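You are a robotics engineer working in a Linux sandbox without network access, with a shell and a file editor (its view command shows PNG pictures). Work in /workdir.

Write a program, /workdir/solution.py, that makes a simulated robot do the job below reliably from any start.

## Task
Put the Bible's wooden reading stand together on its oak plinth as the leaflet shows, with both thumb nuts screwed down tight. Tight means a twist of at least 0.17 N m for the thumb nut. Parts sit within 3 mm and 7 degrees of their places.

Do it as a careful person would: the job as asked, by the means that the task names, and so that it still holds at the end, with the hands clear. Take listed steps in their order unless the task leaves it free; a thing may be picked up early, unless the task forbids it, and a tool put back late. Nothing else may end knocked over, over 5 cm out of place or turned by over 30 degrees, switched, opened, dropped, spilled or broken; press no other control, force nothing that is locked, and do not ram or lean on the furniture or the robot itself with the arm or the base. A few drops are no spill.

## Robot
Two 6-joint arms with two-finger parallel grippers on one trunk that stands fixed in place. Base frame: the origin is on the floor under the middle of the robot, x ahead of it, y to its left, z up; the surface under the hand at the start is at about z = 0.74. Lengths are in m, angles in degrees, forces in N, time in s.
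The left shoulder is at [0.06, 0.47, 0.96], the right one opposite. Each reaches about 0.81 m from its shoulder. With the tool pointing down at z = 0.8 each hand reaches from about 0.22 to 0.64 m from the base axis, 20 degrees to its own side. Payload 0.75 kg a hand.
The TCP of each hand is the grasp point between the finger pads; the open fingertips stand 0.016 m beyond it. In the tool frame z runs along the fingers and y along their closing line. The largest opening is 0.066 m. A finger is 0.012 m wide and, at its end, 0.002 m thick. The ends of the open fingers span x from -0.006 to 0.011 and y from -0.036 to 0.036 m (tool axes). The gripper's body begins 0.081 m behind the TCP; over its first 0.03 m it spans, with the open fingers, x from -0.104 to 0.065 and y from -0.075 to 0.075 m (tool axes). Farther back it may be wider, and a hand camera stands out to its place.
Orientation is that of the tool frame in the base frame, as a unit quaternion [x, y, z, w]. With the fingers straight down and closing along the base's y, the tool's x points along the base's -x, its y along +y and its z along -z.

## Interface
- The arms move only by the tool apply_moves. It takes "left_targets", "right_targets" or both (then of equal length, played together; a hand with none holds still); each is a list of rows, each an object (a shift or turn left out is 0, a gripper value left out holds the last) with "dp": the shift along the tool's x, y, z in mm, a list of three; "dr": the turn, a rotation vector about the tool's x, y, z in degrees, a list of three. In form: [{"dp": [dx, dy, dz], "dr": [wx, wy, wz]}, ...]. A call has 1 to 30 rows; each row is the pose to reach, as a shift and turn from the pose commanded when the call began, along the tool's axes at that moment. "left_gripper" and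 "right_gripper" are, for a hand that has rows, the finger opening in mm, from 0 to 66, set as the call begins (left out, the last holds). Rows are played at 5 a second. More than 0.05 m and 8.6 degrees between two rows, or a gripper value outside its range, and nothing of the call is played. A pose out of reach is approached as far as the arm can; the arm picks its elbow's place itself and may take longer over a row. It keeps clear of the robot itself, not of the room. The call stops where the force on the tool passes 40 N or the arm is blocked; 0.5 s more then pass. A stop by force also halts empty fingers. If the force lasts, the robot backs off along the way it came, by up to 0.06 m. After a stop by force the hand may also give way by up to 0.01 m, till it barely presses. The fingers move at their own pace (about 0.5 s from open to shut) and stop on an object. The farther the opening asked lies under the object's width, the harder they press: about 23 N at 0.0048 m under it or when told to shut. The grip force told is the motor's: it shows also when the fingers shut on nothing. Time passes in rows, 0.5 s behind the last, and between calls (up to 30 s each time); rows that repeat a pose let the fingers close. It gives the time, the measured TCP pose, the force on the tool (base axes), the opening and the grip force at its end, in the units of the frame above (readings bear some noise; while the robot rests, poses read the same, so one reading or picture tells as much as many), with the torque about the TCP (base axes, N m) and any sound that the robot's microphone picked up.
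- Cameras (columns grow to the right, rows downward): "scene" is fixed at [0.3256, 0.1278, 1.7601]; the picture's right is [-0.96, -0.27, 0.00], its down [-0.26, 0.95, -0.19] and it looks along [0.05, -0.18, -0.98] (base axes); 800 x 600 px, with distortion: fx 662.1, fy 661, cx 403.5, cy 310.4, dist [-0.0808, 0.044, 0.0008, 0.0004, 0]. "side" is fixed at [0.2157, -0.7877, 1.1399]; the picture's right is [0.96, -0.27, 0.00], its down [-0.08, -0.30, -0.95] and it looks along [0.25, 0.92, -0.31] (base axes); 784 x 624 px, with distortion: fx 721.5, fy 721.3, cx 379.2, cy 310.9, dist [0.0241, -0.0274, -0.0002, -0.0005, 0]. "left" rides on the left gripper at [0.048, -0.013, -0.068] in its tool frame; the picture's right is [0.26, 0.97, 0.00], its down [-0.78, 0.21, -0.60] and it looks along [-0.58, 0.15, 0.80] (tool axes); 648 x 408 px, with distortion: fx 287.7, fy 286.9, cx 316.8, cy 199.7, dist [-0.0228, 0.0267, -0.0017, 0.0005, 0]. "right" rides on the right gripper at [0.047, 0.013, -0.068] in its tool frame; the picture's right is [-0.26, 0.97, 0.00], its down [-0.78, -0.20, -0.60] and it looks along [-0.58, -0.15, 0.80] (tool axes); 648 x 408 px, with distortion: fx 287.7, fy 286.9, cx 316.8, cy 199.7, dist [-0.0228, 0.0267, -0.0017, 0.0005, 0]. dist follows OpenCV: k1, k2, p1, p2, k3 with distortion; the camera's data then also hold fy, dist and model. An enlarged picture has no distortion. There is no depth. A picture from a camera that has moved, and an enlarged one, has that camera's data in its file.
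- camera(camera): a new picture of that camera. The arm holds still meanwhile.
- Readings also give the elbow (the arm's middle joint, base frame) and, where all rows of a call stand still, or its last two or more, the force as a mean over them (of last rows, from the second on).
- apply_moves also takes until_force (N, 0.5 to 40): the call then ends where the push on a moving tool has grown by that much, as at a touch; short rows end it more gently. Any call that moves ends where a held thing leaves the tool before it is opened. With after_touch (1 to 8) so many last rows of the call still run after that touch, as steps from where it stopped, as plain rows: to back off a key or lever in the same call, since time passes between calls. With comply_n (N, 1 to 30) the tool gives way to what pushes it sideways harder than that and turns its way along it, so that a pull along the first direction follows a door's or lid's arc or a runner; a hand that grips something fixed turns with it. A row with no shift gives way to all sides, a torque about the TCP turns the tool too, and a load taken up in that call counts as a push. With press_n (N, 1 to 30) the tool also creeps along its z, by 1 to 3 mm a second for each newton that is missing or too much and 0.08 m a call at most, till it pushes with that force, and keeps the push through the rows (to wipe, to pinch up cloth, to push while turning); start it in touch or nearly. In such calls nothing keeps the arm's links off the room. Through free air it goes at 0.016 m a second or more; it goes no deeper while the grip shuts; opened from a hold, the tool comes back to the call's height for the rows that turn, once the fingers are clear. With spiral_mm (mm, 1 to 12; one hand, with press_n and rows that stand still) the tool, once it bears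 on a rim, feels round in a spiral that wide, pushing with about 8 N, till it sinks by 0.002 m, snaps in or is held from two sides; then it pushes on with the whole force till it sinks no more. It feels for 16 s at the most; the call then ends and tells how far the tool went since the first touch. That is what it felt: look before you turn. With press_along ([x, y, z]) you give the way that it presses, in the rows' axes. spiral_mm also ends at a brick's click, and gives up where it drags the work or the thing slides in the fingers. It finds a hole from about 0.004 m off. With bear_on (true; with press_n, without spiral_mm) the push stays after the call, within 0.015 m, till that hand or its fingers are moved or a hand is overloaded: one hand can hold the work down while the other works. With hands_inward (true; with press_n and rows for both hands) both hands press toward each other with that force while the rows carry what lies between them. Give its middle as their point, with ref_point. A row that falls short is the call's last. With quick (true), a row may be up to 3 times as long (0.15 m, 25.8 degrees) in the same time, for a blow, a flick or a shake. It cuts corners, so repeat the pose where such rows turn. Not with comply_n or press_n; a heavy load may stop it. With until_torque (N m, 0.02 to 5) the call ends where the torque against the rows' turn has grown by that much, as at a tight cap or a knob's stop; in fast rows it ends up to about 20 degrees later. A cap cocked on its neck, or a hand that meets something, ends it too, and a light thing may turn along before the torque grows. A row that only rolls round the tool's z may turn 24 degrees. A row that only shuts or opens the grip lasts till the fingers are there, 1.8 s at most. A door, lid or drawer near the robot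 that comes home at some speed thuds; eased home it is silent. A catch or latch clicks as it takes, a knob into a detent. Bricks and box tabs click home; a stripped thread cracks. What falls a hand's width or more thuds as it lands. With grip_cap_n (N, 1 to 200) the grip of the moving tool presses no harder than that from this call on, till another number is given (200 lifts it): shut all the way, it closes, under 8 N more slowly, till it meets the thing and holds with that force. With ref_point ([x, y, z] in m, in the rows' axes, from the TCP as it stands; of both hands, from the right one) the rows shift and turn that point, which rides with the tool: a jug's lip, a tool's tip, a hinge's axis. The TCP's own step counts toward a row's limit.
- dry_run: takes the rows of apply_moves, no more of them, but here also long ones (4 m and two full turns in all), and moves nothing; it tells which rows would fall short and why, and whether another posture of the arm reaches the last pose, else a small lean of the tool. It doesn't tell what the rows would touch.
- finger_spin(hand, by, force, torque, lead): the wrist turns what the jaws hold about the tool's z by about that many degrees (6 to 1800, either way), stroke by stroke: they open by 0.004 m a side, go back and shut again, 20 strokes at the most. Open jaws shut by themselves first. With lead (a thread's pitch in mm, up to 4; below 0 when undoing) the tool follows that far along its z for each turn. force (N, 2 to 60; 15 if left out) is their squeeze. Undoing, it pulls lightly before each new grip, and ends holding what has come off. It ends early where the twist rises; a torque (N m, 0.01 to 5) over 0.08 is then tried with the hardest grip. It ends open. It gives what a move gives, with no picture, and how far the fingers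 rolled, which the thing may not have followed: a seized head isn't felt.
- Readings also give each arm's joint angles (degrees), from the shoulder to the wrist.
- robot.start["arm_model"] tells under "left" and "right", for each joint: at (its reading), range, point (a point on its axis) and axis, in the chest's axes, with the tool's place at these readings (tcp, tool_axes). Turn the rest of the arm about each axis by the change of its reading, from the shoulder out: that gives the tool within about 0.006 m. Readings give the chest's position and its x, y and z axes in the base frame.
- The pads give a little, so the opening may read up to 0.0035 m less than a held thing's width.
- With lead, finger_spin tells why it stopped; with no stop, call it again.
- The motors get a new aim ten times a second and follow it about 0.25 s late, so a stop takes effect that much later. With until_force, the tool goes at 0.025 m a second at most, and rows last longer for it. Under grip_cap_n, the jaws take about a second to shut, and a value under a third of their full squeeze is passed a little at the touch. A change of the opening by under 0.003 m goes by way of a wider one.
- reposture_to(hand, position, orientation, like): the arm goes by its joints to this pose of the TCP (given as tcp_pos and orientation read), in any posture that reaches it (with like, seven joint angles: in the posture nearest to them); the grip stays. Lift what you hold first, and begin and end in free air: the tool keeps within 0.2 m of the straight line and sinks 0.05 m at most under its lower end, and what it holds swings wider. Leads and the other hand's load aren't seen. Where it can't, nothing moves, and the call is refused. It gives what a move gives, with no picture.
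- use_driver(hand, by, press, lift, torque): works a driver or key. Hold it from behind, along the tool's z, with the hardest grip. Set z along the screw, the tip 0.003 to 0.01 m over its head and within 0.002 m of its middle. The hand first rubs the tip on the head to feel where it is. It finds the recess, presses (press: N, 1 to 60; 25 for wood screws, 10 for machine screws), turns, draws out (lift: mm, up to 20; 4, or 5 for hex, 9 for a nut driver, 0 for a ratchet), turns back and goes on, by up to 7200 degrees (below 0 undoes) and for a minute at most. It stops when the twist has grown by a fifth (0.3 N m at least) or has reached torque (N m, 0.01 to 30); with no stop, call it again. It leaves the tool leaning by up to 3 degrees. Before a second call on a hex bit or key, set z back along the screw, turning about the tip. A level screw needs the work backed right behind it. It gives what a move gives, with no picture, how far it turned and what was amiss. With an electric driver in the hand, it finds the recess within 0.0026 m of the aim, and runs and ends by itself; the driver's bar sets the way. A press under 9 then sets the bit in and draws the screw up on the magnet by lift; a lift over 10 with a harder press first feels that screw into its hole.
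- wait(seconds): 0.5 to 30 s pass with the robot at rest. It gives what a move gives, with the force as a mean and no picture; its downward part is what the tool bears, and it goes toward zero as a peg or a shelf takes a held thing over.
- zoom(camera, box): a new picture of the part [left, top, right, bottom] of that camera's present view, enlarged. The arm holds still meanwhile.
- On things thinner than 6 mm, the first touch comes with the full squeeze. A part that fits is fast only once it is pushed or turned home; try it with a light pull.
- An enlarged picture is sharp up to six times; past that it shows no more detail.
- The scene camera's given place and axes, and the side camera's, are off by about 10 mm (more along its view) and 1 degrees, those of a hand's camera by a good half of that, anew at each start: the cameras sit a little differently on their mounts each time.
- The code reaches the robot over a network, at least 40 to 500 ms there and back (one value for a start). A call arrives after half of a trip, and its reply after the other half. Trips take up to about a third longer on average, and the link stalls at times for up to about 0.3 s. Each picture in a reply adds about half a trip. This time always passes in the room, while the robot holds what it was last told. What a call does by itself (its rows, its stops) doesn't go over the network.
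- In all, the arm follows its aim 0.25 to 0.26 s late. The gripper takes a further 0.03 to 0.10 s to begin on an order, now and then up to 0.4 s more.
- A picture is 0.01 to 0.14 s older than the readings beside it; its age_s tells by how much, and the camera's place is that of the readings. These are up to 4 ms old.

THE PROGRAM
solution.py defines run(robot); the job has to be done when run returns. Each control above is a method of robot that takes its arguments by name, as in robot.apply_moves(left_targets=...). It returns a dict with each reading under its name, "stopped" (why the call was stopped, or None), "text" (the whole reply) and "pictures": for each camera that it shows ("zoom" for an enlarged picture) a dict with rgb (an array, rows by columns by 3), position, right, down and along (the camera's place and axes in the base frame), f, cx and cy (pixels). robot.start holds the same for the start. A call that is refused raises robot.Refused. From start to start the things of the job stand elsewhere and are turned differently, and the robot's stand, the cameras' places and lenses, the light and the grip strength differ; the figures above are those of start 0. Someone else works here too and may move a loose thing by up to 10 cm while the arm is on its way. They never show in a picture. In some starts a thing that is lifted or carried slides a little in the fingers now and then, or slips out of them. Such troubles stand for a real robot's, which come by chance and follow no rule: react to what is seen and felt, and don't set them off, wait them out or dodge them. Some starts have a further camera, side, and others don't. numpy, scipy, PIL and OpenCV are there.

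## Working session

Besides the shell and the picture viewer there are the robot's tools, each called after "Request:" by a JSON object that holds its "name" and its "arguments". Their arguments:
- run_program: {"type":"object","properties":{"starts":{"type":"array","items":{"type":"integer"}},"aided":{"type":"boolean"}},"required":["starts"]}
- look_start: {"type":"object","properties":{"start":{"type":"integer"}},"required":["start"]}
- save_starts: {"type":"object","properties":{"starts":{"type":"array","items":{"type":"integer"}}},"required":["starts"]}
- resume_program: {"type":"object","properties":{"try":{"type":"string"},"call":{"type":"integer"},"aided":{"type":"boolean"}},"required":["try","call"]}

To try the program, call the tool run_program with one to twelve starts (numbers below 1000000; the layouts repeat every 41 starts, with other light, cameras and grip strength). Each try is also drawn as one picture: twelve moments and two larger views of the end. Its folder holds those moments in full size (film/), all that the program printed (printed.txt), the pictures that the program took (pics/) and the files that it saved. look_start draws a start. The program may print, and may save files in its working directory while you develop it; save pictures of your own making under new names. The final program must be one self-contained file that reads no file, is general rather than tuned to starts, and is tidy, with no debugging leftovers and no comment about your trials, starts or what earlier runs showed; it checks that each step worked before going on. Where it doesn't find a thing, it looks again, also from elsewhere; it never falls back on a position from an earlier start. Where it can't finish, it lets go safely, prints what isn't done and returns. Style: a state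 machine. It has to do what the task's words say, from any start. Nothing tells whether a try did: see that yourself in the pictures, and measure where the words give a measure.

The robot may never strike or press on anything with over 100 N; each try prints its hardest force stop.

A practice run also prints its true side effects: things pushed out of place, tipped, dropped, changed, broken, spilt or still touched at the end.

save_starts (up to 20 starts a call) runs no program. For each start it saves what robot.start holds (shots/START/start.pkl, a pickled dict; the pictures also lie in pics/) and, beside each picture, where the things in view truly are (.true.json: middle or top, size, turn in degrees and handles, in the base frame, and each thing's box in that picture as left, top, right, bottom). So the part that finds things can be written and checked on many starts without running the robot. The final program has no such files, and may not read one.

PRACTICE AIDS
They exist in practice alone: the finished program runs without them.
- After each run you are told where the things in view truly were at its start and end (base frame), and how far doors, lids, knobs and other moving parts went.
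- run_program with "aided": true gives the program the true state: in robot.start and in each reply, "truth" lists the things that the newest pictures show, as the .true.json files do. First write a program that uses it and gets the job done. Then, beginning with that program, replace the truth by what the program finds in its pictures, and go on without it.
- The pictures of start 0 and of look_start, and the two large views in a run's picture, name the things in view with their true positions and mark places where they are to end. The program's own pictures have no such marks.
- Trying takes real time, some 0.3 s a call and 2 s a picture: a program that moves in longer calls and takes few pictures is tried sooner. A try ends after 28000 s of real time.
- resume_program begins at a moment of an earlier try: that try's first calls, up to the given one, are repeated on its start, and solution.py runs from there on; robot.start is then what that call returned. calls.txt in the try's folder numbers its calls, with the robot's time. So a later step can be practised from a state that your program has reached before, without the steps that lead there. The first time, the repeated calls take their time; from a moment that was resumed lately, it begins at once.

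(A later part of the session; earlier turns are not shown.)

View /tmp/m.png

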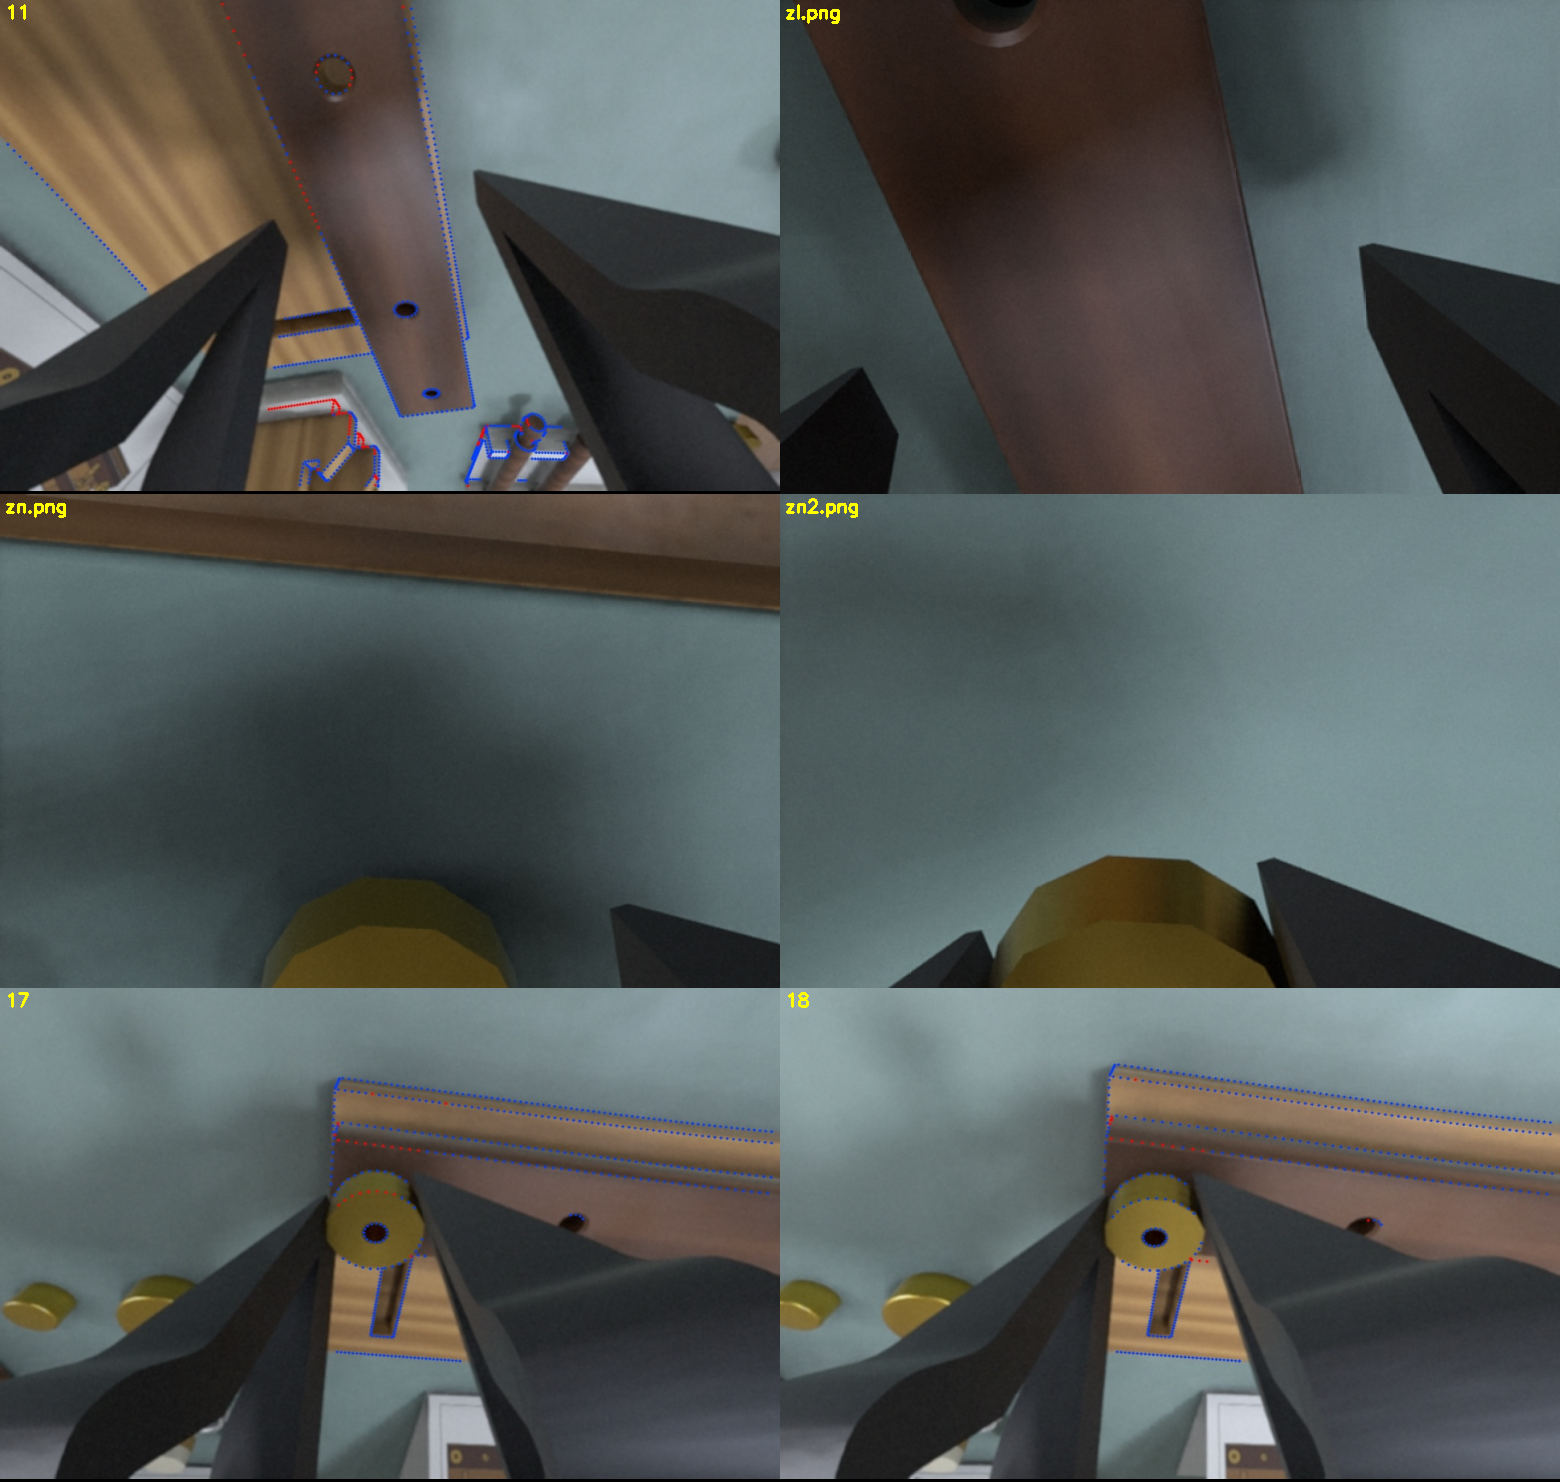

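```bash
cd /workdir; ls; ls src dev; wc -l src/*.py dev/*.py
```

```text
dev
dump.py
pics
runs
shots
solution.py
src
start0
dev:
__pycache__
aid.py
exp1.py
exp2.py
exp3.py
exp4.py
exp5.py
exp6.py
exp7.py
exp8.py
exp9.py
kin0.py
lay.py
lib.py
m.py
mot0.py
pfit.py
plot.py
shapes.py
t1.py
t2.py
t3.py
t4.py
t5.py
t6.py
t7.py
t8.py

src:
a_geom.py
b_shape.py
c_parts.py
d_fit.py
e_arm.py
f_world.py
   92 src/a_geom.py
  109 src/b_shape.py
  123 src/c_parts.py
  251 src/d_fit.py
  172 src/e_arm.py
   90 src/f_world.py
   30 dev/aid.py
   25 dev/exp1.py
   22 dev/exp2.py
   22 dev/exp3.py
   19 dev/exp4.py
   20 dev/exp5.py
   18 dev/exp6.py
   42 dev/exp7.py
   29 dev/exp8.py
   42 dev/exp9.py
   40 dev/kin0.py
   16 dev/lay.py
   43 dev/lib.py
    8 dev/m.py
   62 dev/mot0.py
   37 dev/pfit.py
   21 dev/plot.py
   42 dev/shapes.py
   11 dev/t1.py
   19 dev/t2.py
   23 dev/t3.py
    9 dev/t4.py
   30 dev/t5.py
   35 dev/t6.py
   13 dev/t7.py
   30 dev/t8.py
 1545 total
```

```bash
cd /workdir; cat src/a_geom.py src/b_shape.py src/c_parts.py
```

```text
import functools

import cv2
import numpy as np
from scipy.spatial import ConvexHull
from scipy.spatial.transform import Rotation

MM = 0.001
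DEG = np.pi / 180
EX, EY, EZ = np.eye(3)


# ---------------------------------------------------------------- geometry

def frame(rotation=None, place=(0, 0, 0)):
    pose = np.eye(4)
    if rotation is not None:
        pose[:3, :3] = rotation
    pose[:3, 3] = place
    return pose


def shift(x=0.0, y=0.0, z=0.0):
    return frame(None, (x, y, z))


def turn(vector):
    return Rotation.from_rotvec(vector).as_matrix()


def turn_vector(rotation):
    return Rotation.from_matrix(rotation).as_rotvec()


def spin(axis, angle, about=(0, 0, 0)):
    """The motion that turns by an angle round an axis through a point."""
    rotation = turn(np.asarray(axis, float) * angle)
    return frame(rotation, about - rotation @ about)


def inverse(pose):
    return frame(pose[:3, :3].T, -pose[:3, :3].T @ pose[:3, 3])


def carry(pose, points):
    return np.asarray(points, float) @ pose[:3, :3].T + pose[:3, 3]


def unit(vectors):
    vectors = np.asarray(vectors, float)
    return vectors / (np.linalg.norm(vectors, axis=-1, keepdims=True) + 1e-12)


def length(vector):
    return float(np.linalg.norm(vector))


def wrap(angle, period=2 * np.pi):
    return (angle + period / 2) % period - period / 2


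def heading(vector):
    return float(np.arctan2(vector[1], vector[0]))


def flat_pose(x, y, z, yaw):
    return frame(turn(EZ * yaw), (x, y, z))


def between(a, b, share):
    rotation = a[:3, :3] @ turn(share * turn_vector(a[:3, :3].T @ b[:3, :3]))
    return frame(rotation, a[:3, 3] + share * (b[:3, 3] - a[:3, 3]))


def apart(a, b):
    """Distance and angle between two poses."""
    return length(a[:3, 3] - b[:3, 3]), length(turn_vector(a[:3, :3].T @ b[:3, :3]))


def difference(a, b):
    """The shift and the turn, along the base's axes, that lead from pose b to pose a."""
    return np.r_[a[:3, 3] - b[:3, 3], turn_vector(a[:3, :3] @ b[:3, :3].T)]


def raised(pose, height):
    return shift(z=height) @ pose


def across(axis):
    """Two unit vectors at right angles to an axis and to each other."""
    first = unit(np.cross(axis, EX if abs(axis[0]) < 0.8 else EY))
    return first, np.cross(axis, first)


# ------------------------------------------------------------------ shapes

MAT, OAK, WALNUT, BRASS, WHITE, BLACK = range(6)
# Each material as (log red/green, log green/blue, log brightness).
COLOURS = np.array([(-0.14, 0.03, 0.0), (0.28, 0.45, 0.0), (0.33, 0.2, -0.55),
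                    (0.2, 0.95, 0.0), (0.0, 0.0, 0.35), (-0.02, -0.03, -0.95)])


class Shape:
    """A thing as convex solids, which hide what is behind, and as edges. Built in mm."""

    def __init__(self, material):
        self.material = material
        self.solids, self.cones = [], []
        self.points, self.tangents, self.pits = (np.zeros((0, 3)) for _ in range(3))

    def solid(self, corners, material=None):
        corners = np.asarray(corners, float) * MM
        planes = np.unique(ConvexHull(corners).equations.round(7), axis=0)
        middle = corners.mean(0)
        radius = np.linalg.norm(corners - middle, axis=1).max()
        self.solids.append((planes, middle, radius, material or self.material, corners))

    def edge(self, points, tangents, pits):
        self.points = np.vstack([self.points, points * MM])
        self.tangents = np.vstack([self.tangents, np.broadcast_to(tangents, points.shape)])
        self.pits = np.vstack([self.pits, np.broadcast_to(pits, points.shape)])

    def line(self, a, b, pit=(0, 0, 0), spacing=2.5):
        """A straight edge; pit points to its darker side where it is the rim of a hollow."""
        a, b = np.array(a, float), np.array(b, float)
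        count = max(1, round(length(b - a) / spacing))
        self.edge(a + np.outer((np.arange(count) + 0.5) / count, b - a), unit(b - a), pit)

    def ring(self, centre, axis, radius, pit=False):
        u, v = across(axis)
        angles = np.linspace(0, 2 * np.pi, max(16, round(radius * 3)), endpoint=False)
        out = np.outer(np.cos(angles), u) + np.outer(np.sin(angles), v)
        self.edge(centre + radius * out, np.cross(axis, out), -out * pit)

    def box(self, low, high):
        (x0, y0, z0), (x1, y1, z1) = low, high
        outline = [(x0, y0), (x1, y0), (x1, y1), (x0, y1)]
        self.solid([(x, y, z) for x, y in outline for z in (z0, z1)])
        for a, b in zip(outline, outline[1:] + outline[:1]):
            self.line((*a, z0), (*b, z0))
            self.line((*a, z1), (*b, z1))
            self.line((*a, z0), (*a, z1))

    def plate(self, outline, half):
        """The edges of a (y, z) outline drawn out along x."""
        for a, b in zip(outline, outline[1:] + outline[:1]):
            self.line((-half, *a), (-half, *b))
            self.line((half, *a), (half, *b))
            self.line((-half, *a), (half, *a))

    def slot(self, x, y, z, half_x, half_y):
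        outline = [(-half_x, -half_y), (half_x, -half_y), (half_x, half_y), (-half_x, half_y)]
        for a, b in zip(outline, outline[1:] + outline[:1]):
            inward = -unit((a[0] + b[0], a[1] + b[1], 0))
            self.line((x + a[0], y + a[1], z), (x + b[0], y + b[1], z), inward)

    def turned(self, foot, axis, profile, material=None, rings=()):
        """A round body from (place along the axis, radius) pairs."""
        u, v = across(axis)
        angles = np.arange(16) * np.pi / 8
        out = np.outer(np.cos(angles), u) + np.outer(np.sin(angles), v)
        for (s0, r0), (s1, r1) in zip(profile, profile[1:]):
            a, b = foot + axis * s0, foot + axis * s1
            if s1 > s0:
                self.solid(np.vstack([a + r0 * out, b + r1 * out]), material)
                self.cones.append((a * MM, b * MM, r0 * MM, r1 * MM))
        for s, radius in profile:
            if s in rings:
                self.ring(foot + axis * s, axis, radius)

    def cloud(self):
        """Points along the edges of the solids, no more than about 6 mm apart."""
        points = []
        for *_, corners in self.solids:
            for face in corners[ConvexHull(corners).simplices]:
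                for a, b in zip(face, np.roll(face, 1, axis=0)):
                    points.append(np.linspace(a, b, 2 + int(length(b - a) / 0.006)))
        points = np.vstack(points)
        return points[np.unique(np.round(points / 0.004), axis=0, return_index=True)[1]]

    def edges(self, eye):
        """Points, tangents and pit sides of all edges, with the outlines seen from eye."""
        points, tangents = [self.points], [self.tangents]
        for a, b, r0, r1 in self.cones:
            height, axis = length(b - a), unit(b - a)
            level = (eye - a) @ axis
            out = eye - a - level * axis
            cosine = (r0 + (r1 - r0) * level / height) / (length(out) + 1e-9)
            if abs(cosine) > 0.95:
                continue
            count = max(1, round(height / min(3 * MM, max(1.2 * MM, height / 20))))
            shares = (np.arange(count) + 0.5) / count
            for sign in (1, -1):
                way = cosine * unit(out) + sign * np.sqrt(1 - cosine ** 2) * np.cross(axis, unit(out))
                start, end = a + r0 * way, b + r1 * way
                points.append(start + np.outer(shares, end - start))
                tangents.append(np.tile(unit(end - start), (count, 1)))
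        points = np.vstack(points)
        pits = np.vstack([self.pits, np.zeros((len(points) - len(self.pits), 3))])
        return points, np.vstack(tangents), pits


STUDS = [(-102, -58), (102, -58)]
SLOTS = [(-85, 20), (85, 20)]
NOTCHES = [(-29, 42.3), (5, 76.3), (39, 110.3)]
PEG_HOLES = [-42, 42]
ORIGIN = np.zeros(3)


def plinth_shape():
    shape = Shape(OAK)
    shape.box((-120, -80, 0), (120, 80, 18))
    for x, y in SLOTS:
        shape.slot(x, y, 18, 7.0, 40.8)
    for x, y in STUDS:
        shape.turned(np.array([x, y, 0]), EZ, [(18, 2.8), (42, 2.8), (44, 1.8)], BRASS, rings=(44,))
    return shape


def ledge_shape():
    shape = Shape(WALNUT)
    shape.box((-120, -19, 0), (120, 19, 14))
    for x, _ in STUDS:
        shape.ring(np.array([x, 0, 14]), EZ, 3.7, pit=True)
    for x in PEG_HOLES:
        shape.ring(np.array([x, 0, 14]), EZ, 4.3, pit=True)
    return shape


def nut_shape():
    shape = Shape(BRASS)
    shape.turned(ORIGIN, EZ, [(0, 7.5), (4, 7.5), (4, 12.2), (15, 12.2)], rings=(0, 4, 15))
    for z in (0, 15):
        shape.ring(z * EZ, EZ, 3.0, pit=True)
    return shape


def side_shape():
    shape = Shape(OAK)

    def piece(outline):
        shape.solid([(x, y, z) for x in (-6, 6) for y, z in outline])

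    tooth = [(-55, 12), (-55, 33.5)]
    outline = [(40, 12), (40, 0), (-40, 0), (-40, 12)] + tooth
    piece([(y, z) for y in (-40, 40) for z in (0, 13)])
    for y, z in NOTCHES:
        front, back = [(y - 8, z + 9), (y - 5.7, z + 7)], [(y + 5.7, z + 19.5), (y + 8, z + 25)]
        piece(tooth + front + [(y - 5.7, 12)])
        piece([(y - 7, 12), (y - 7, z), (55, z), (55, 12)])
        outline += front + [(y - 5.7, z), (y + 5.7, z)] + back
        tooth = [(y + 5.7, 12)] + back
    horn = [(52, 140), (55, 140), (55, 12)]
    piece(tooth + horn)
    shape.plate(outline + horn, 6)
    return shape


def rail_shape():
    shape = Shape(WALNUT)
    end = [(77, 8), (79, 5), (91.5, 5), (93.5, 8), (104, 8), (106, 6.5)]
    shape.turned(ORIGIN, EX, [(-s, r) for s, r in end[::-1]] + end, rings=(-106, -93.5, -77, 77, 93.5, 106))
    return shape


def peg_shape():
    shape = Shape(BRASS)
    profile = [(0, 3), (2, 3.9), (12, 3.9), (12, 6.4), (29, 6.4), (34, 4), (45, 4), (49.5, 6.4), (53, 6.4), (58, 3.3)]
    shape.turned(ORIGIN, EZ, profile, rings=(0, 12, 58))
    return shape


def block_shape():
    shape = Shape(WHITE)
    shape.box((-95, -55, 0), (95, 55, 18))
    return shape


def cradle_shape():
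    shape = Shape(WHITE)
    shape.box((-60, -72, 0), (60, 72, 4))
    for low, high in ((-60, -48), (48, 60)):
        shape.solid([(x, y, z) for x in (low, high) for y in (-72, 72) for z in (0, 12)])
        for start, end in ((-72, -57), (-39, -9), (9, 39), (57, 72)):
            shape.box((low, start, 4), (high, end, 21))
    return shape


def finger_shape(opening):
    """Both fingers in the tool frame, at an opening in m."""
    shape = Shape(BLACK)
    for sign in (1, -1):
        def at(x, y, z):
            return x, sign * (y + opening / MM / 2), z
        tip = [at(x, y, 16) for x in (8.5, -1.3) for y in (0, 1.6)]
        root = [at(x, y, -24) for x in (16.5, -15.5) for y in (3.8, 19.1)]
        shape.solid(tip + root)
        shape.solid(root + [at(x, y, z) for x, z in ((20, -35), (-23, -47)) for y in (4, 23)])
        shape.solid([at(x, y, z) for x, z in ((20, -35), (27, -44), (31, -56), (28, -80), (-35, -80), (-23, -47))
                     for y in (5, 25)])
        for a, b in ((tip[0], tip[2]), (tip[0], tip[1]), (tip[1], root[1]), (tip[2], root[2])):
            shape.line(a, b, spacing=1.5 if b in tip else 3)
    return shape


def palm_shape():
    """The gripper's body, camera, housing and wrist in the tool frame."""
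    shape = Shape(BLACK)
    for xs, ys, zs in (((-30, 30), (-75, 75), (-110, -72)), ((30, 66), (-26, 26), (-104, -74)),
                       ((-116, -30), (-26, 26), (-142, -81)), ((-30, 30), (-30, 30), (-230, -110))):
        shape.solid([(x, y, z) for x in xs for y in ys for z in zs])
    return shape


def nominal_mount(side):
    """The hand camera's pose in the tool frame; side is 1 for the left hand, -1 for the right."""
    axes = np.array([(0.2559 * side, 0.9667, 0), (-0.7757, 0.2053 * side, -0.5967), (-0.5769, 0.1529 * side, 0.8025)])
    return frame(turn(turn_vector(axes.T)), (0.0475, -0.0127 * side, -0.0675))


PLINTH, LEDGE, NUT, SIDE, RAIL, PEG = (
    plinth_shape(), ledge_shape(), nut_shape(), side_shape(), rail_shape(), peg_shape())
BLOCK, CRADLE, PALM = block_shape(), cradle_shape(), palm_shape()
```

```bash
cd /workdir; cat src/d_fit.py
```

```text
# ----------------------------------------------- fitting shapes to pictures

class Slack:
    """What is unknown about a pose: shifts along and turns round three axes at a pivot."""

    def __init__(self, pivot, millimetres, degrees, axes=np.eye(3)):
        self.pivot, self.axes = np.array(pivot, float), axes
        self.scale = np.diag(np.r_[np.ones(3) * millimetres * MM, np.ones(3) * degrees * DEG])
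        self.value, self.doubt = np.zeros(6), np.eye(6)

    def motion(self):
        step = self.scale @ self.value
        rotation = turn(self.axes @ step[3:])
        return frame(rotation, self.pivot + self.axes @ step[:3] - rotation @ self.pivot)

    def effect(self, points, gradients):
        """How the measures with these gradients at these points change with each unknown."""
        arms = points - carry(self.motion(), self.pivot)
        return np.hstack([gradients @ self.axes, np.cross(arms, gradients) @ self.axes]) @ self.scale


class Placed:
    """Something with a guessed pose, moved by its slacks from the first to the last."""

    def __init__(self, guess, slacks=()):
        self.guess, self.slacks = guess, list(slacks)

    @property
    def pose(self):
        pose = self.guess
        for slack in self.slacks:
            pose = slack.motion() @ pose
        return pose


class Body(Placed):
    """A shape in the room. One that is not measured only hides others."""

    def __init__(self, shape, guess, slacks=(), measured=True, margin=0.0):
        super().__init__(guess, slacks)
        self.shape, self.measured, self.margin = shape, measured, margin
        self.support, self.seen = 0.0, 0.0


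def camera_pose(picture):
    axes = np.array([picture["right"], picture["down"], picture["along"]], float).T
    return frame(turn(turn_vector(axes)), picture["position"])


class View(Placed):
    """A picture, with the pose that its camera is thought to have."""

    def __init__(self, picture, guess=None, slacks=()):
        self.told = camera_pose(picture)
        super().__init__(self.told if guess is None else guess, slacks)
        self.focal = np.array([picture["f"], picture.get("fy", picture["f"])], float)
        self.centre = np.array([picture["cx"], picture["cy"]], float)
        self.distortion = np.array(picture.get("dist", np.zeros(5)), float)
        self.rgb = cv2.GaussianBlur(np.asarray(picture["rgb"], np.float32), (0, 0), 0.6)
        self.size = np.array(self.rgb.shape[1::-1])

    def pixels(self, local):
        """Pixels of points given in the camera's frame; far off for those out of its field."""
        depth = np.maximum(local[..., 2], 1e-4)
        x, y = local[..., 0] / depth, local[..., 1] / depth
        k1, k2, p1, p2, k3 = self.distortion
        r2 = np.minimum(x * x + y * y, 2.5)
        radial = 1 + r2 * (k1 + r2 * (k2 + r2 * k3))
        bent = np.stack([x * radial + 2 * p1 * x * y + p2 * (r2 + 2 * x * x),
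                         y * radial + 2 * p2 * x * y + p1 * (r2 + 2 * y * y)], -1)
        return np.clip(bent * self.focal + self.centre, -1e4, 1e4)

    def project(self, points):
        return self.pixels(carry(inverse(self.pose), points))

    def inside(self, pixels, border=3):
        return np.all((pixels >= border) & (pixels <= self.size - 1 - border), axis=-1)

    def sample(self, pixels):
        pixels = pixels.astype(np.float32)
        return cv2.remap(self.rgb, pixels[..., 0], pixels[..., 1], cv2.INTER_LINEAR,
                         borderMode=cv2.BORDER_REPLICATE)


def tones(rgb):
    """Colours as (log red/green, log green/blue, log brightness)."""
    logs = np.log(rgb + 8)
    return np.stack([logs[..., 0] - logs[..., 1], logs[..., 1] - logs[..., 2],
                     np.log(rgb.mean(-1) + 8)], -1)


def cast(eye, targets, bodies, shrink=0.0):
    """For rays from eye through targets: the first hit's range (1 at the target), material, normal."""
    reach = np.full(len(targets), np.inf)
    material = np.full(len(targets), MAT)
    normal = np.zeros((len(targets), 3))
    for body in bodies:
        pose = body.pose
        origin = carry(inverse(pose), eye)
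        rays = (targets - eye) @ pose[:3, :3]
        ways = unit(rays)
        for planes, middle, radius, stuff, _ in body.shape.solids:
            offset = middle - origin
            near = np.flatnonzero(offset @ offset - (ways @ offset) ** 2 < (radius + body.margin) ** 2)
            if not len(near):
                continue
            slopes = rays[near] @ planes[:, :3].T + 1e-12
            ranges = -(planes[:, :3] @ origin + planes[:, 3] + shrink - body.margin) / slopes
            entries = np.where(slopes < 0, ranges, -np.inf)
            entry = entries.max(1)
            hit = (entry < np.where(slopes > 0, ranges, np.inf).min(1)) & (entry > 0) & (entry < reach[near])
            reach[near[hit]], material[near[hit]] = entry[hit], stuff
            normal[near[hit]] = planes[entries[hit].argmax(1), :3] @ pose[:3, :3].T
    return reach, material, normal


class Edges:
    """The model edges that a view should show, and the picture's edges near each of them."""

    CHOICES = 4

    def __init__(self, view, bodies, slacks, radius):
        self.view = view
        camera = view.pose
        eye = camera[:3, 3]
        parts = []
        for index, body in enumerate(bodies):
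            if body.measured:
                pose = body.pose
                points, tangents, pits = body.shape.edges(carry(inverse(pose), eye))
                parts.append(np.hstack([carry(pose, points), tangents @ pose[:3, :3].T,
                                        pits @ pose[:3, :3].T, np.full((len(points), 1), index)]))
        table = np.vstack(parts)
        table = table[view.inside(view.project(table[:, :3]))]
        table = table[cast(eye, table[:, :3], bodies, 0.25 * MM)[0] > 1]
        points, tangents, pits = table[:, :3], table[:, 3:6], table[:, 6:9]
        distance = np.linalg.norm(points - eye, axis=1)
        outward = np.cross(unit(points - eye), tangents)
        squareness = np.linalg.norm(outward, axis=1)
        outward = unit(outward)
        aside = outward * np.maximum(0.7 * MM, 1.5 * distance / view.focal[0])[:, None]
        far_a, stuff_a, normal_a = cast(eye, points - aside, bodies)
        far_b, stuff_b, normal_b = cast(eye, points + aside, bodies)

        contrast = COLOURS[stuff_b] - COLOURS[stuff_a]
        differ = stuff_a != stuff_b
        pit = np.sum(pits * outward, 1)
        is_pit = ~differ & (np.abs(pit) > 0.15) & (stuff_a != MAT)
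        gap = np.abs(np.minimum(far_a, 9) - np.minimum(far_b, 9)) * distance
        crease = ~differ & (stuff_a != MAT) & ((np.sum(normal_a * normal_b, 1) < 0.75) | (gap > 15 * MM))
        contrast[is_pit] = np.outer(-np.sign(pit[is_pit]), (0, 0, 0.3))
        weight = np.select([differ, is_pit, crease], [1.0, 0.6, 0.4]) * np.clip(squareness * 1.5, 0, 1)
        own = np.array([body.shape.material for body in bodies])[table[:, 9].astype(int)]
        weight[((stuff_a == BLACK) | (stuff_b == BLACK)) != (own == BLACK)] = 0
        weight[(own == BLACK) & ~differ] = 0
        weight[np.minimum(far_a, far_b) < 1 - 8 * MM / distance] = 0

        keep = weight > 0.1
        points, tangents, outward = points[keep], tangents[keep], outward[keep]
        self.points, self.weight, self.contrast = points, weight[keep], contrast[keep]
        self.owner = table[keep, 9].astype(int)
        self.pixels = view.project(points)
        self.along = unit(view.project(points + 1e-4 * tangents) - self.pixels)
        self.normal = self.along[:, ::-1] * (1, -1)
        growth = np.sum((view.project(points + 1e-4 * outward) - self.pixels) * self.normal, 1) / 1e-4
        self.normal *= np.sign(growth)[:, None]
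        gradients = outward * np.abs(growth)[:, None]
        self.jacobian = np.zeros((len(points), 6 * len(slacks)))
        for k, slack in enumerate(slacks):
            sign = np.array([(slack in body.slacks) - (slack in view.slacks) for body in bodies])
            self.jacobian[:, 6 * k:6 * k + 6] = slack.effect(points, gradients) * sign[self.owner, None]
        self.offsets, self.strengths = self.search(radius)

    def search(self, radius):
        if not len(self.points):
            return np.zeros((0, self.CHOICES)), np.zeros((0, self.CHOICES))
        steps = np.arange(-radius - 3, radius + 4)
        line = self.pixels[:, None] + steps[:, None] * self.normal[:, None]
        rgb = sum(self.view.sample(line + t * self.along[:, None]) for t in (-2, -1, 0, 1, 2)) / 5
        tone = tones(rgb)
        slope = np.linalg.norm(rgb[:, 2:] - rgb[:, :-2], axis=2)
        before, here, after = slope[:, 1:-3], slope[:, 2:-2], slope[:, 3:-1]
        peak = (here >= before) & (here > after) & self.view.inside(line[:, 3:-3])
        refined = steps[3:-3] + 0.5 * (before - after) / np.minimum(before - 2 * here + after, -1e-6)
        change = (tone[:, 6:] + tone[:, 5:-1] - tone[:, :-6] - tone[:, 1:-5]) / 2
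        sharp = tone[:, 4:-2, 2] - tone[:, 2:-4, 2]
        trust = np.where(np.abs(self.contrast[:, 2:]) > 0.7, (1, 1, 0.3), (1, 1, 0.08))
        template = self.contrast * trust
        match = np.einsum("nsc,nc->ns", change, template) / (np.sum(template * self.contrast, 1) + 1e-9)[:, None]
        coloured = np.abs(self.contrast[:, :2]).sum(1) > 0
        shading = np.where(self.contrast[:, 2:] == 0, np.abs(sharp), sharp * np.sign(self.contrast[:, 2:]))
        strength = np.where(coloured[:, None], np.minimum(match * 1.6, 1) * np.minimum(here / 14, 1),
                            (shading - 0.03) / 0.14)
        strength = np.clip(strength, 0, 1) * peak
        rank = strength * (0.7 + 0.3 * here / (here.max(1, keepdims=True) + 1e-9))
        best = np.argsort(-rank * (1 - 0.3 * np.abs(steps[3:-3]) / radius), axis=1)[:, :self.CHOICES]
        return np.take_along_axis(refined * peak, best, 1), np.take_along_axis(rank, best, 1)


def settle(jacobian, weight, offsets, strengths, values, starts, widths):
    """Pulls each start to the nearest pose at which model and picture edges meet; gives the best."""
    size = len(values)
    steps = starts - values
    for width in widths:
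        misses = offsets - (steps @ jacobian.T)[:, :, None]
        votes = strengths * np.exp(-0.5 * np.minimum((misses / width) ** 2, 40))
        total = votes.sum(2)
        miss = (votes * misses).sum(2) / total.clip(1e-9)
        trust = weight * total / (total + 0.2) / (2 * width ** 2)
        information = (jacobian.T * trust[:, None]) @ jacobian + np.eye(size)
        pull = (trust * miss) @ jacobian - (values + steps)
        steps = steps + np.linalg.solve(information, pull[:, :, None])[:, :, 0]
    misses = offsets - (steps @ jacobian.T)[:, :, None]
    agreement = (strengths * np.exp(-0.5 * np.minimum((misses / max(1.5, widths[-1])) ** 2, 40))).max(2)
    best = np.argmax(agreement @ weight - 0.7 * np.sum((values + steps) ** 2, 1))
    return values + steps[best], agreement[best], information[best]


def fit(sights, radius=30):
    """Moves the slacks of (view, bodies) pairs till the shapes lie on the pictures' edges.

    Each body is left with how much of its edges was in sight (seen) and the share
    of those that the pictures bear out (support).
    """
    bodies = list(dict.fromkeys(body for _, shown in sights for body in shown))
    slacks = list(dict.fromkeys(s for placed in [view for view, _ in sights] + bodies for s in placed.slacks))
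    random = np.random.default_rng(1)
    for reach in [r for r in (radius, radius // 2) if r > 8] + [8, 4]:
        found = [Edges(view, shown, slacks, reach) for view, shown in sights]
        jacobian, weight, offsets, strengths = (
            np.concatenate([getattr(edges, name) for edges in found])
            for name in ("jacobian", "weight", "offsets", "strengths"))
        values = np.concatenate([slack.value for slack in slacks])
        starts = values[None]
        if reach > 8 and len(weight):
            scatter = random.normal(size=(15, len(values)))
            moved = np.sqrt(np.mean((scatter @ jacobian.T) ** 2))
            starts = np.vstack([starts, values + scatter * min(1.2, 0.45 * reach / (moved + 1e-9))])
        widths = np.geomspace(reach / 3.5, max(0.9, reach / 14), 9)
        values, agreement, information = settle(jacobian, weight, offsets, strengths, values, starts, widths)
        doubt = np.linalg.inv(information)
        for k, slack in enumerate(slacks):
            own = slice(6 * k, 6 * k + 6)
            slack.value, slack.doubt = values[own], doubt[own, own]
    owners = np.array([bodies.index(shown[k]) for edges, (_, shown) in zip(found, sights) for k in edges.owner])
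    for index, body in enumerate(bodies):
        mine = owners == index
        body.seen = float(weight[mine].sum())
        body.support = float(agreement[mine] @ weight[mine]) / (body.seen + 1e-9)
```

```bash
cd /workdir; cat src/e_arm.py src/f_world.py
```

```text
# -------------------------------------------------------------------- arms

TABLE = 0.74
UPPER_ARM, UPPER_BEND, FOREARM, HAND = 0.3059, 11.31 * DEG, 0.3, 0.2
LOWEST = np.array([-175, -104, 2, -175, -105, -175]) * DEG
HIGHEST = np.array([175, 70, 178, 175, 126, 175]) * DEG
# How far each soft joint hangs from its command, and how far friction holds it back.
SAG = np.array([0, 0.6, -0.3, -0.1, 0.9, 0]) * DEG
PLAY = np.array([0.1, 0.7, 0.25, 0.1, 0.15, 0.1]) * DEG
# How large the errors of the six joint readings and of the arm's place may be.
ERROR_SIZES = np.r_[np.array([1.2, 0.7, 0.7, 3.5, 1.5, 1.5]) * DEG, np.full(3, 7 * MM)]
DOWN = np.diag([-1.0, 1.0, -1.0])
WIDE = 0.066


def about_y(angle):
    c, s = np.cos(angle), np.sin(angle)
    return np.array([[c, 0, s], [0, 1, 0], [-s, 0, c]])


def about_z(angle):
    c, s = np.cos(angle), np.sin(angle)
    return np.array([[c, -s, 0], [s, c, 0], [0, 0, 1]])


class Arm:
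    """One arm. Its poses are true ones: the readings less the errors that its camera has shown."""

    def __init__(self, robot, name):
        self.robot, self.name = robot, name
        self.side = 1 if name == "left" else -1
        self.shoulder = np.array([0.06, 0.47 * self.side, 0.96])
        self.mount = nominal_mount(self.side)
        self.errors, self.doubt = np.zeros(9), np.diag(ERROR_SIZES ** 2)
        self.residue = np.eye(4)
        self.take(robot.start)
        self.forget_command()

    def take(self, reply):
        self.reply = reply
        rotation = Rotation.from_quat(reply[self.name + "_orientation"]).as_matrix()
        self.read = frame(rotation, reply[self.name + "_tcp_pos"])
        self.opening = reply[self.name + "_opening"]
        told = np.delete(reply[self.name + "_joint angles"], 2) * DEG
        self.joints = told + wrap(self.solve(self.read, np.sign(told[4]))[0] - told)

    def forget_command(self):
        self.command, self.trend = self.joints - SAG, np.zeros(6)

    @property
    def pose(self):
        return self.pose_at(self.joints)

    def modelled(self, joints, errors):
        return shift(*errors[6:]) @ self.links(joints + errors[:6])[2]

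    def pose_at(self, joints):
        return self.modelled(joints, self.errors) @ self.residue

    def reach(self, pose):
        """The joint readings for a true pose, and how much of the arm's length is to spare."""
        joints, spare = self.solve(shift(*-self.errors[6:]) @ pose @ inverse(self.residue))
        return joints - self.errors[:6], spare

    def joints_for(self, pose):
        return self.reach(pose)[0]

    def sensitivity(self):
        here = self.modelled(self.joints, self.errors)
        return np.array([difference(self.modelled(self.joints, self.errors + 1e-5 * step), here)
                         for step in np.eye(9)]).T / 1e-5

    def slack(self):
        """What is unknown about the hand's true pose."""
        sensitivity = self.sensitivity()
        slack = Slack(self.pose[:3, 3], 1.2, 0.35)
        slack.scale = np.linalg.cholesky(sensitivity @ self.doubt @ sensitivity.T + slack.scale ** 2)
        return slack

    def learn(self, slack):
        """Takes in where a picture has shown the hand to be."""
        seen = slack.motion() @ self.pose
        expected = slack.scale @ slack.scale.T
        gain = self.doubt @ self.sensitivity().T @ np.linalg.inv(expected)
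        self.errors = self.errors + gain @ difference(seen, self.modelled(self.joints, self.errors))
        self.doubt = self.doubt - gain @ (expected - slack.scale @ slack.doubt @ slack.scale.T) @ gain.T
        self.doubt += 0.004 * np.diag(ERROR_SIZES ** 2)
        self.residue = inverse(self.modelled(self.joints, self.errors)) @ seen

    def links(self, joints):
        """Elbow, wrist and the tool's read pose at these joint angles."""
        waist, shoulder, elbow, roll, pitch, tool = joints
        base = about_z(-self.side * waist)
        elbow_at = self.shoulder + UPPER_ARM * base @ about_y(shoulder + UPPER_BEND)[:, 2]
        rotation = base @ about_y(shoulder + elbow)
        wrist_at = elbow_at + FOREARM * rotation[:, 2]
        rotation = rotation @ about_z(-self.side * roll) @ about_y(pitch) @ about_z(-self.side * tool)
        return elbow_at, wrist_at, frame(rotation, wrist_at + HAND * rotation[:, 2])

    def solve(self, read, bend=1):
        """The joint angles for a read pose, and how much of the arm's length is to spare."""
        wrist = read[:3, 3] - HAND * read[:3, 2] - self.shoulder
        cosine = (wrist @ wrist - UPPER_ARM ** 2 - FOREARM ** 2) / (2 * UPPER_ARM * FOREARM)
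        elbow = np.arccos(np.clip(cosine, -1, 1))
        upper = np.arctan2(np.hypot(*wrist[:2]), wrist[2]) - np.arctan2(
            FOREARM * np.sin(elbow), UPPER_ARM + FOREARM * np.cos(elbow))
        rest = (about_z(heading(wrist)) @ about_y(upper + elbow)).T @ read[:3, :3]
        joints = np.array([-self.side * heading(wrist), upper - UPPER_BEND, elbow + UPPER_BEND,
                           -self.side * np.arctan2(bend * rest[1, 2], bend * rest[0, 2]),
                           bend * np.arccos(np.clip(rest[2, 2], -1, 1)),
                           -self.side * np.arctan2(bend * rest[2, 1], -bend * rest[2, 0])])
        return joints, UPPER_ARM + FOREARM - length(wrist)

    def rows(self, commands):
        back = inverse(self.links(self.command)[2])
        steps = [back @ self.links(command)[2] for command in commands]
        return [{"dp": (step[:3, 3] / MM).tolist(), "dr": (turn_vector(step[:3, :3]) / DEG).tolist()}
                for step in steps]

    def play(self, path, learn=0.6, opening=None, **options):
        """Runs through up to 30 sets of joint angles, leading each joint by its friction."""
        commands, last = [], self.joints
        for joints in path:
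            self.trend = np.clip(self.trend + (joints - last) / (0.15 * DEG), -1, 1)
            commands.append(joints - SAG + self.trend * PLAY)
            last = joints
        if opening is not None:
            options[self.name + "_gripper"] = float(np.clip(opening / MM, 0, 66))
        reply = self.robot.apply_moves(**{self.name + "_targets": self.rows(commands)}, **options)
        self.take(reply)
        if reply["stopped"] or "press_n" in options:
            self.forget_command()
        else:
            self.command = commands[-1] - learn * np.clip(last - self.joints, -DEG, DEG)
        return reply["stopped"]

    def follow(self, path, pace=1.0, **options):
        """Goes through sets of joint angles in rows of a fitting size; tells why it was stopped."""
        rows, last = [], self.joints
        for joints in path:
            probes = [self.links(last + share * (joints - last))[2] for share in np.linspace(0, 1, 9)]
            size = max(max(d / 0.032, a / (6.5 * DEG)) for d, a in map(apart, probes, probes[1:]))
            count = max(1, int(np.ceil(8 * size / pace)))
            rows += [last + (joints - last) * (k + 1) / count for k in range(count)]
            last = joints
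        rows.append(last)
        for k in range(0, len(rows), 30):
            stopped = self.play(rows[k:k + 30], learn=0.4 if k + 30 >= len(rows) else 0, **options)
            if stopped:
                return stopped
        return None

    def straight(self, pose):
        distance, angle = apart(self.pose, pose)
        count = max(1, int(np.ceil(max(distance / 0.015, angle / (5 * DEG)))))
        return [self.joints_for(between(self.pose, pose, (k + 1) / count)) for k in range(count)]

    def move(self, pose, pace=0.5, **options):
        return self.follow(self.straight(pose), pace, **options)

    def grip(self, opening, **options):
        options[self.name + "_gripper"] = float(np.clip(opening / MM, 0, 66))
        self.take(self.robot.apply_moves(**{self.name + "_targets": [{}, {}]}, **options))

    def picture(self):
        """A picture of the hand's camera, whose place also tells where the arm has crept to."""
        picture = self.robot.camera(camera=self.name)["pictures"][self.name]
        self.read = camera_pose(picture) @ inverse(nominal_mount(self.side))
        self.joints = self.joints + wrap(self.solve(self.read, np.sign(self.joints[4]))[0] - self.joints)
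        return picture


# ------------------------------------------------------------------- world

class Thing:
    """A thing on the table, or carried by a hand or by another thing."""

    def __init__(self, name, shape, pose):
        self.name, self.shape = name, shape
        self.carrier, self.local = None, pose
        self.support, self.seen = 0.0, 0.0
        self.freedom = (np.array([3, 3, 0]), np.array([0, 0, 1.5]))

    @property
    def pose(self):
        return self.local if self.carrier is None else self.carrier.pose @ self.local

    def put(self, pose):
        self.local = pose if self.carrier is None else inverse(self.carrier.pose) @ pose

    def attach(self, carrier, millimetres, degrees):
        """From now on it moves with the carrier, and is that unsure along the carrier's axes."""
        pose = self.pose
        self.carrier, self.freedom = carrier, (np.array(millimetres), np.array(degrees))
        self.put(pose)

    def slack(self):
        if self.carrier is None:
            return Slack(self.pose[:3, 3], *self.freedom)
        pivot = carry(self.carrier.pose, (0, 0, 0.008)) if isinstance(self.carrier, Arm) else self.pose[:3, 3]
        return Slack(pivot, *self.freedom, self.carrier.pose[:3, :3])


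class World:
    def __init__(self, robot):
        self.robot = robot
        self.left, self.right = Arm(robot, "left"), Arm(robot, "right")
        self.things = []

    def other(self, arm):
        return self.left if arm is self.right else self.right

    def calibrate(self, arm):
        """Finds the hand camera's place on its mount from the outlines of the fingers."""
        pictures = []
        for opening in (0.02, WIDE):
            arm.grip(opening)
            pictures.append((arm.picture(), finger_shape(arm.opening)))
        mount = nominal_mount(arm.side)
        for start in [ORIGIN] + [sign * 1.5 * axis for axis in np.eye(3) for sign in (1, -1)]:
            slack = Slack(mount[:3, 3], np.array([4.5, 3.5, 6.5]), 0.5)
            slack.value[:3] = start
            sights = [(View(picture, mount, [slack]), [Body(shape, np.eye(4))]) for picture, shape in pictures]
            fit(sights, 60)
            if min(bodies[0].support for _, bodies in sights) > 0.7:
                arm.mount = sights[0][0].pose
                return True
        return False

    def look(self, arm, radius=24):
        """Takes a picture with a hand's camera and corrects the hand and all that it shows."""
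        picture = arm.picture()
        slacks = {None: [], self.left: [self.left.slack()], self.right: [self.right.slack()]}
        view = View(picture, arm.pose @ arm.mount, slacks[arm])

        def chain(thing):
            if thing not in slacks:
                slacks[thing] = [thing.slack()] + chain(thing.carrier)
            return slacks[thing]

        shown = {thing: Body(thing.shape, thing.pose, chain(thing)) for thing in self.things
                 if view.inside(view.project(carry(thing.pose, thing.shape.cloud)), -radius).any()}
        hands = [Body(finger_shape(hand.opening), hand.pose, slacks[hand], False, margin)
                 for hand, margin in ((arm, 1.2 * MM), (self.other(arm), 3 * MM))]
        hands.append(Body(PALM, self.other(arm).pose, measured=False))
        for thing in self.things:
            thing.support = thing.seen = 0.0
        if not shown:
            return False
        fit([(view, list(shown.values()) + hands)], radius)
        self.last = view, list(shown.values()) + hands
        for thing, body in shown.items():
            thing.support, thing.seen = body.support, body.seen
        borne = {thing: body.pose for thing, body in shown.items() if body.support > 0.45 and body.seen > 6}
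        if sum(thing.seen for thing in borne if thing.carrier is not arm) > 25:
            arm.learn(slacks[arm][0])
        for thing in borne:
            thing.local = slacks[thing][0].motion() @ thing.local if thing.carrier is None else (
                inverse(shown[thing].guess @ inverse(thing.local)) @ slacks[thing][0].motion() @ shown[thing].guess)
        return bool(borne)
```

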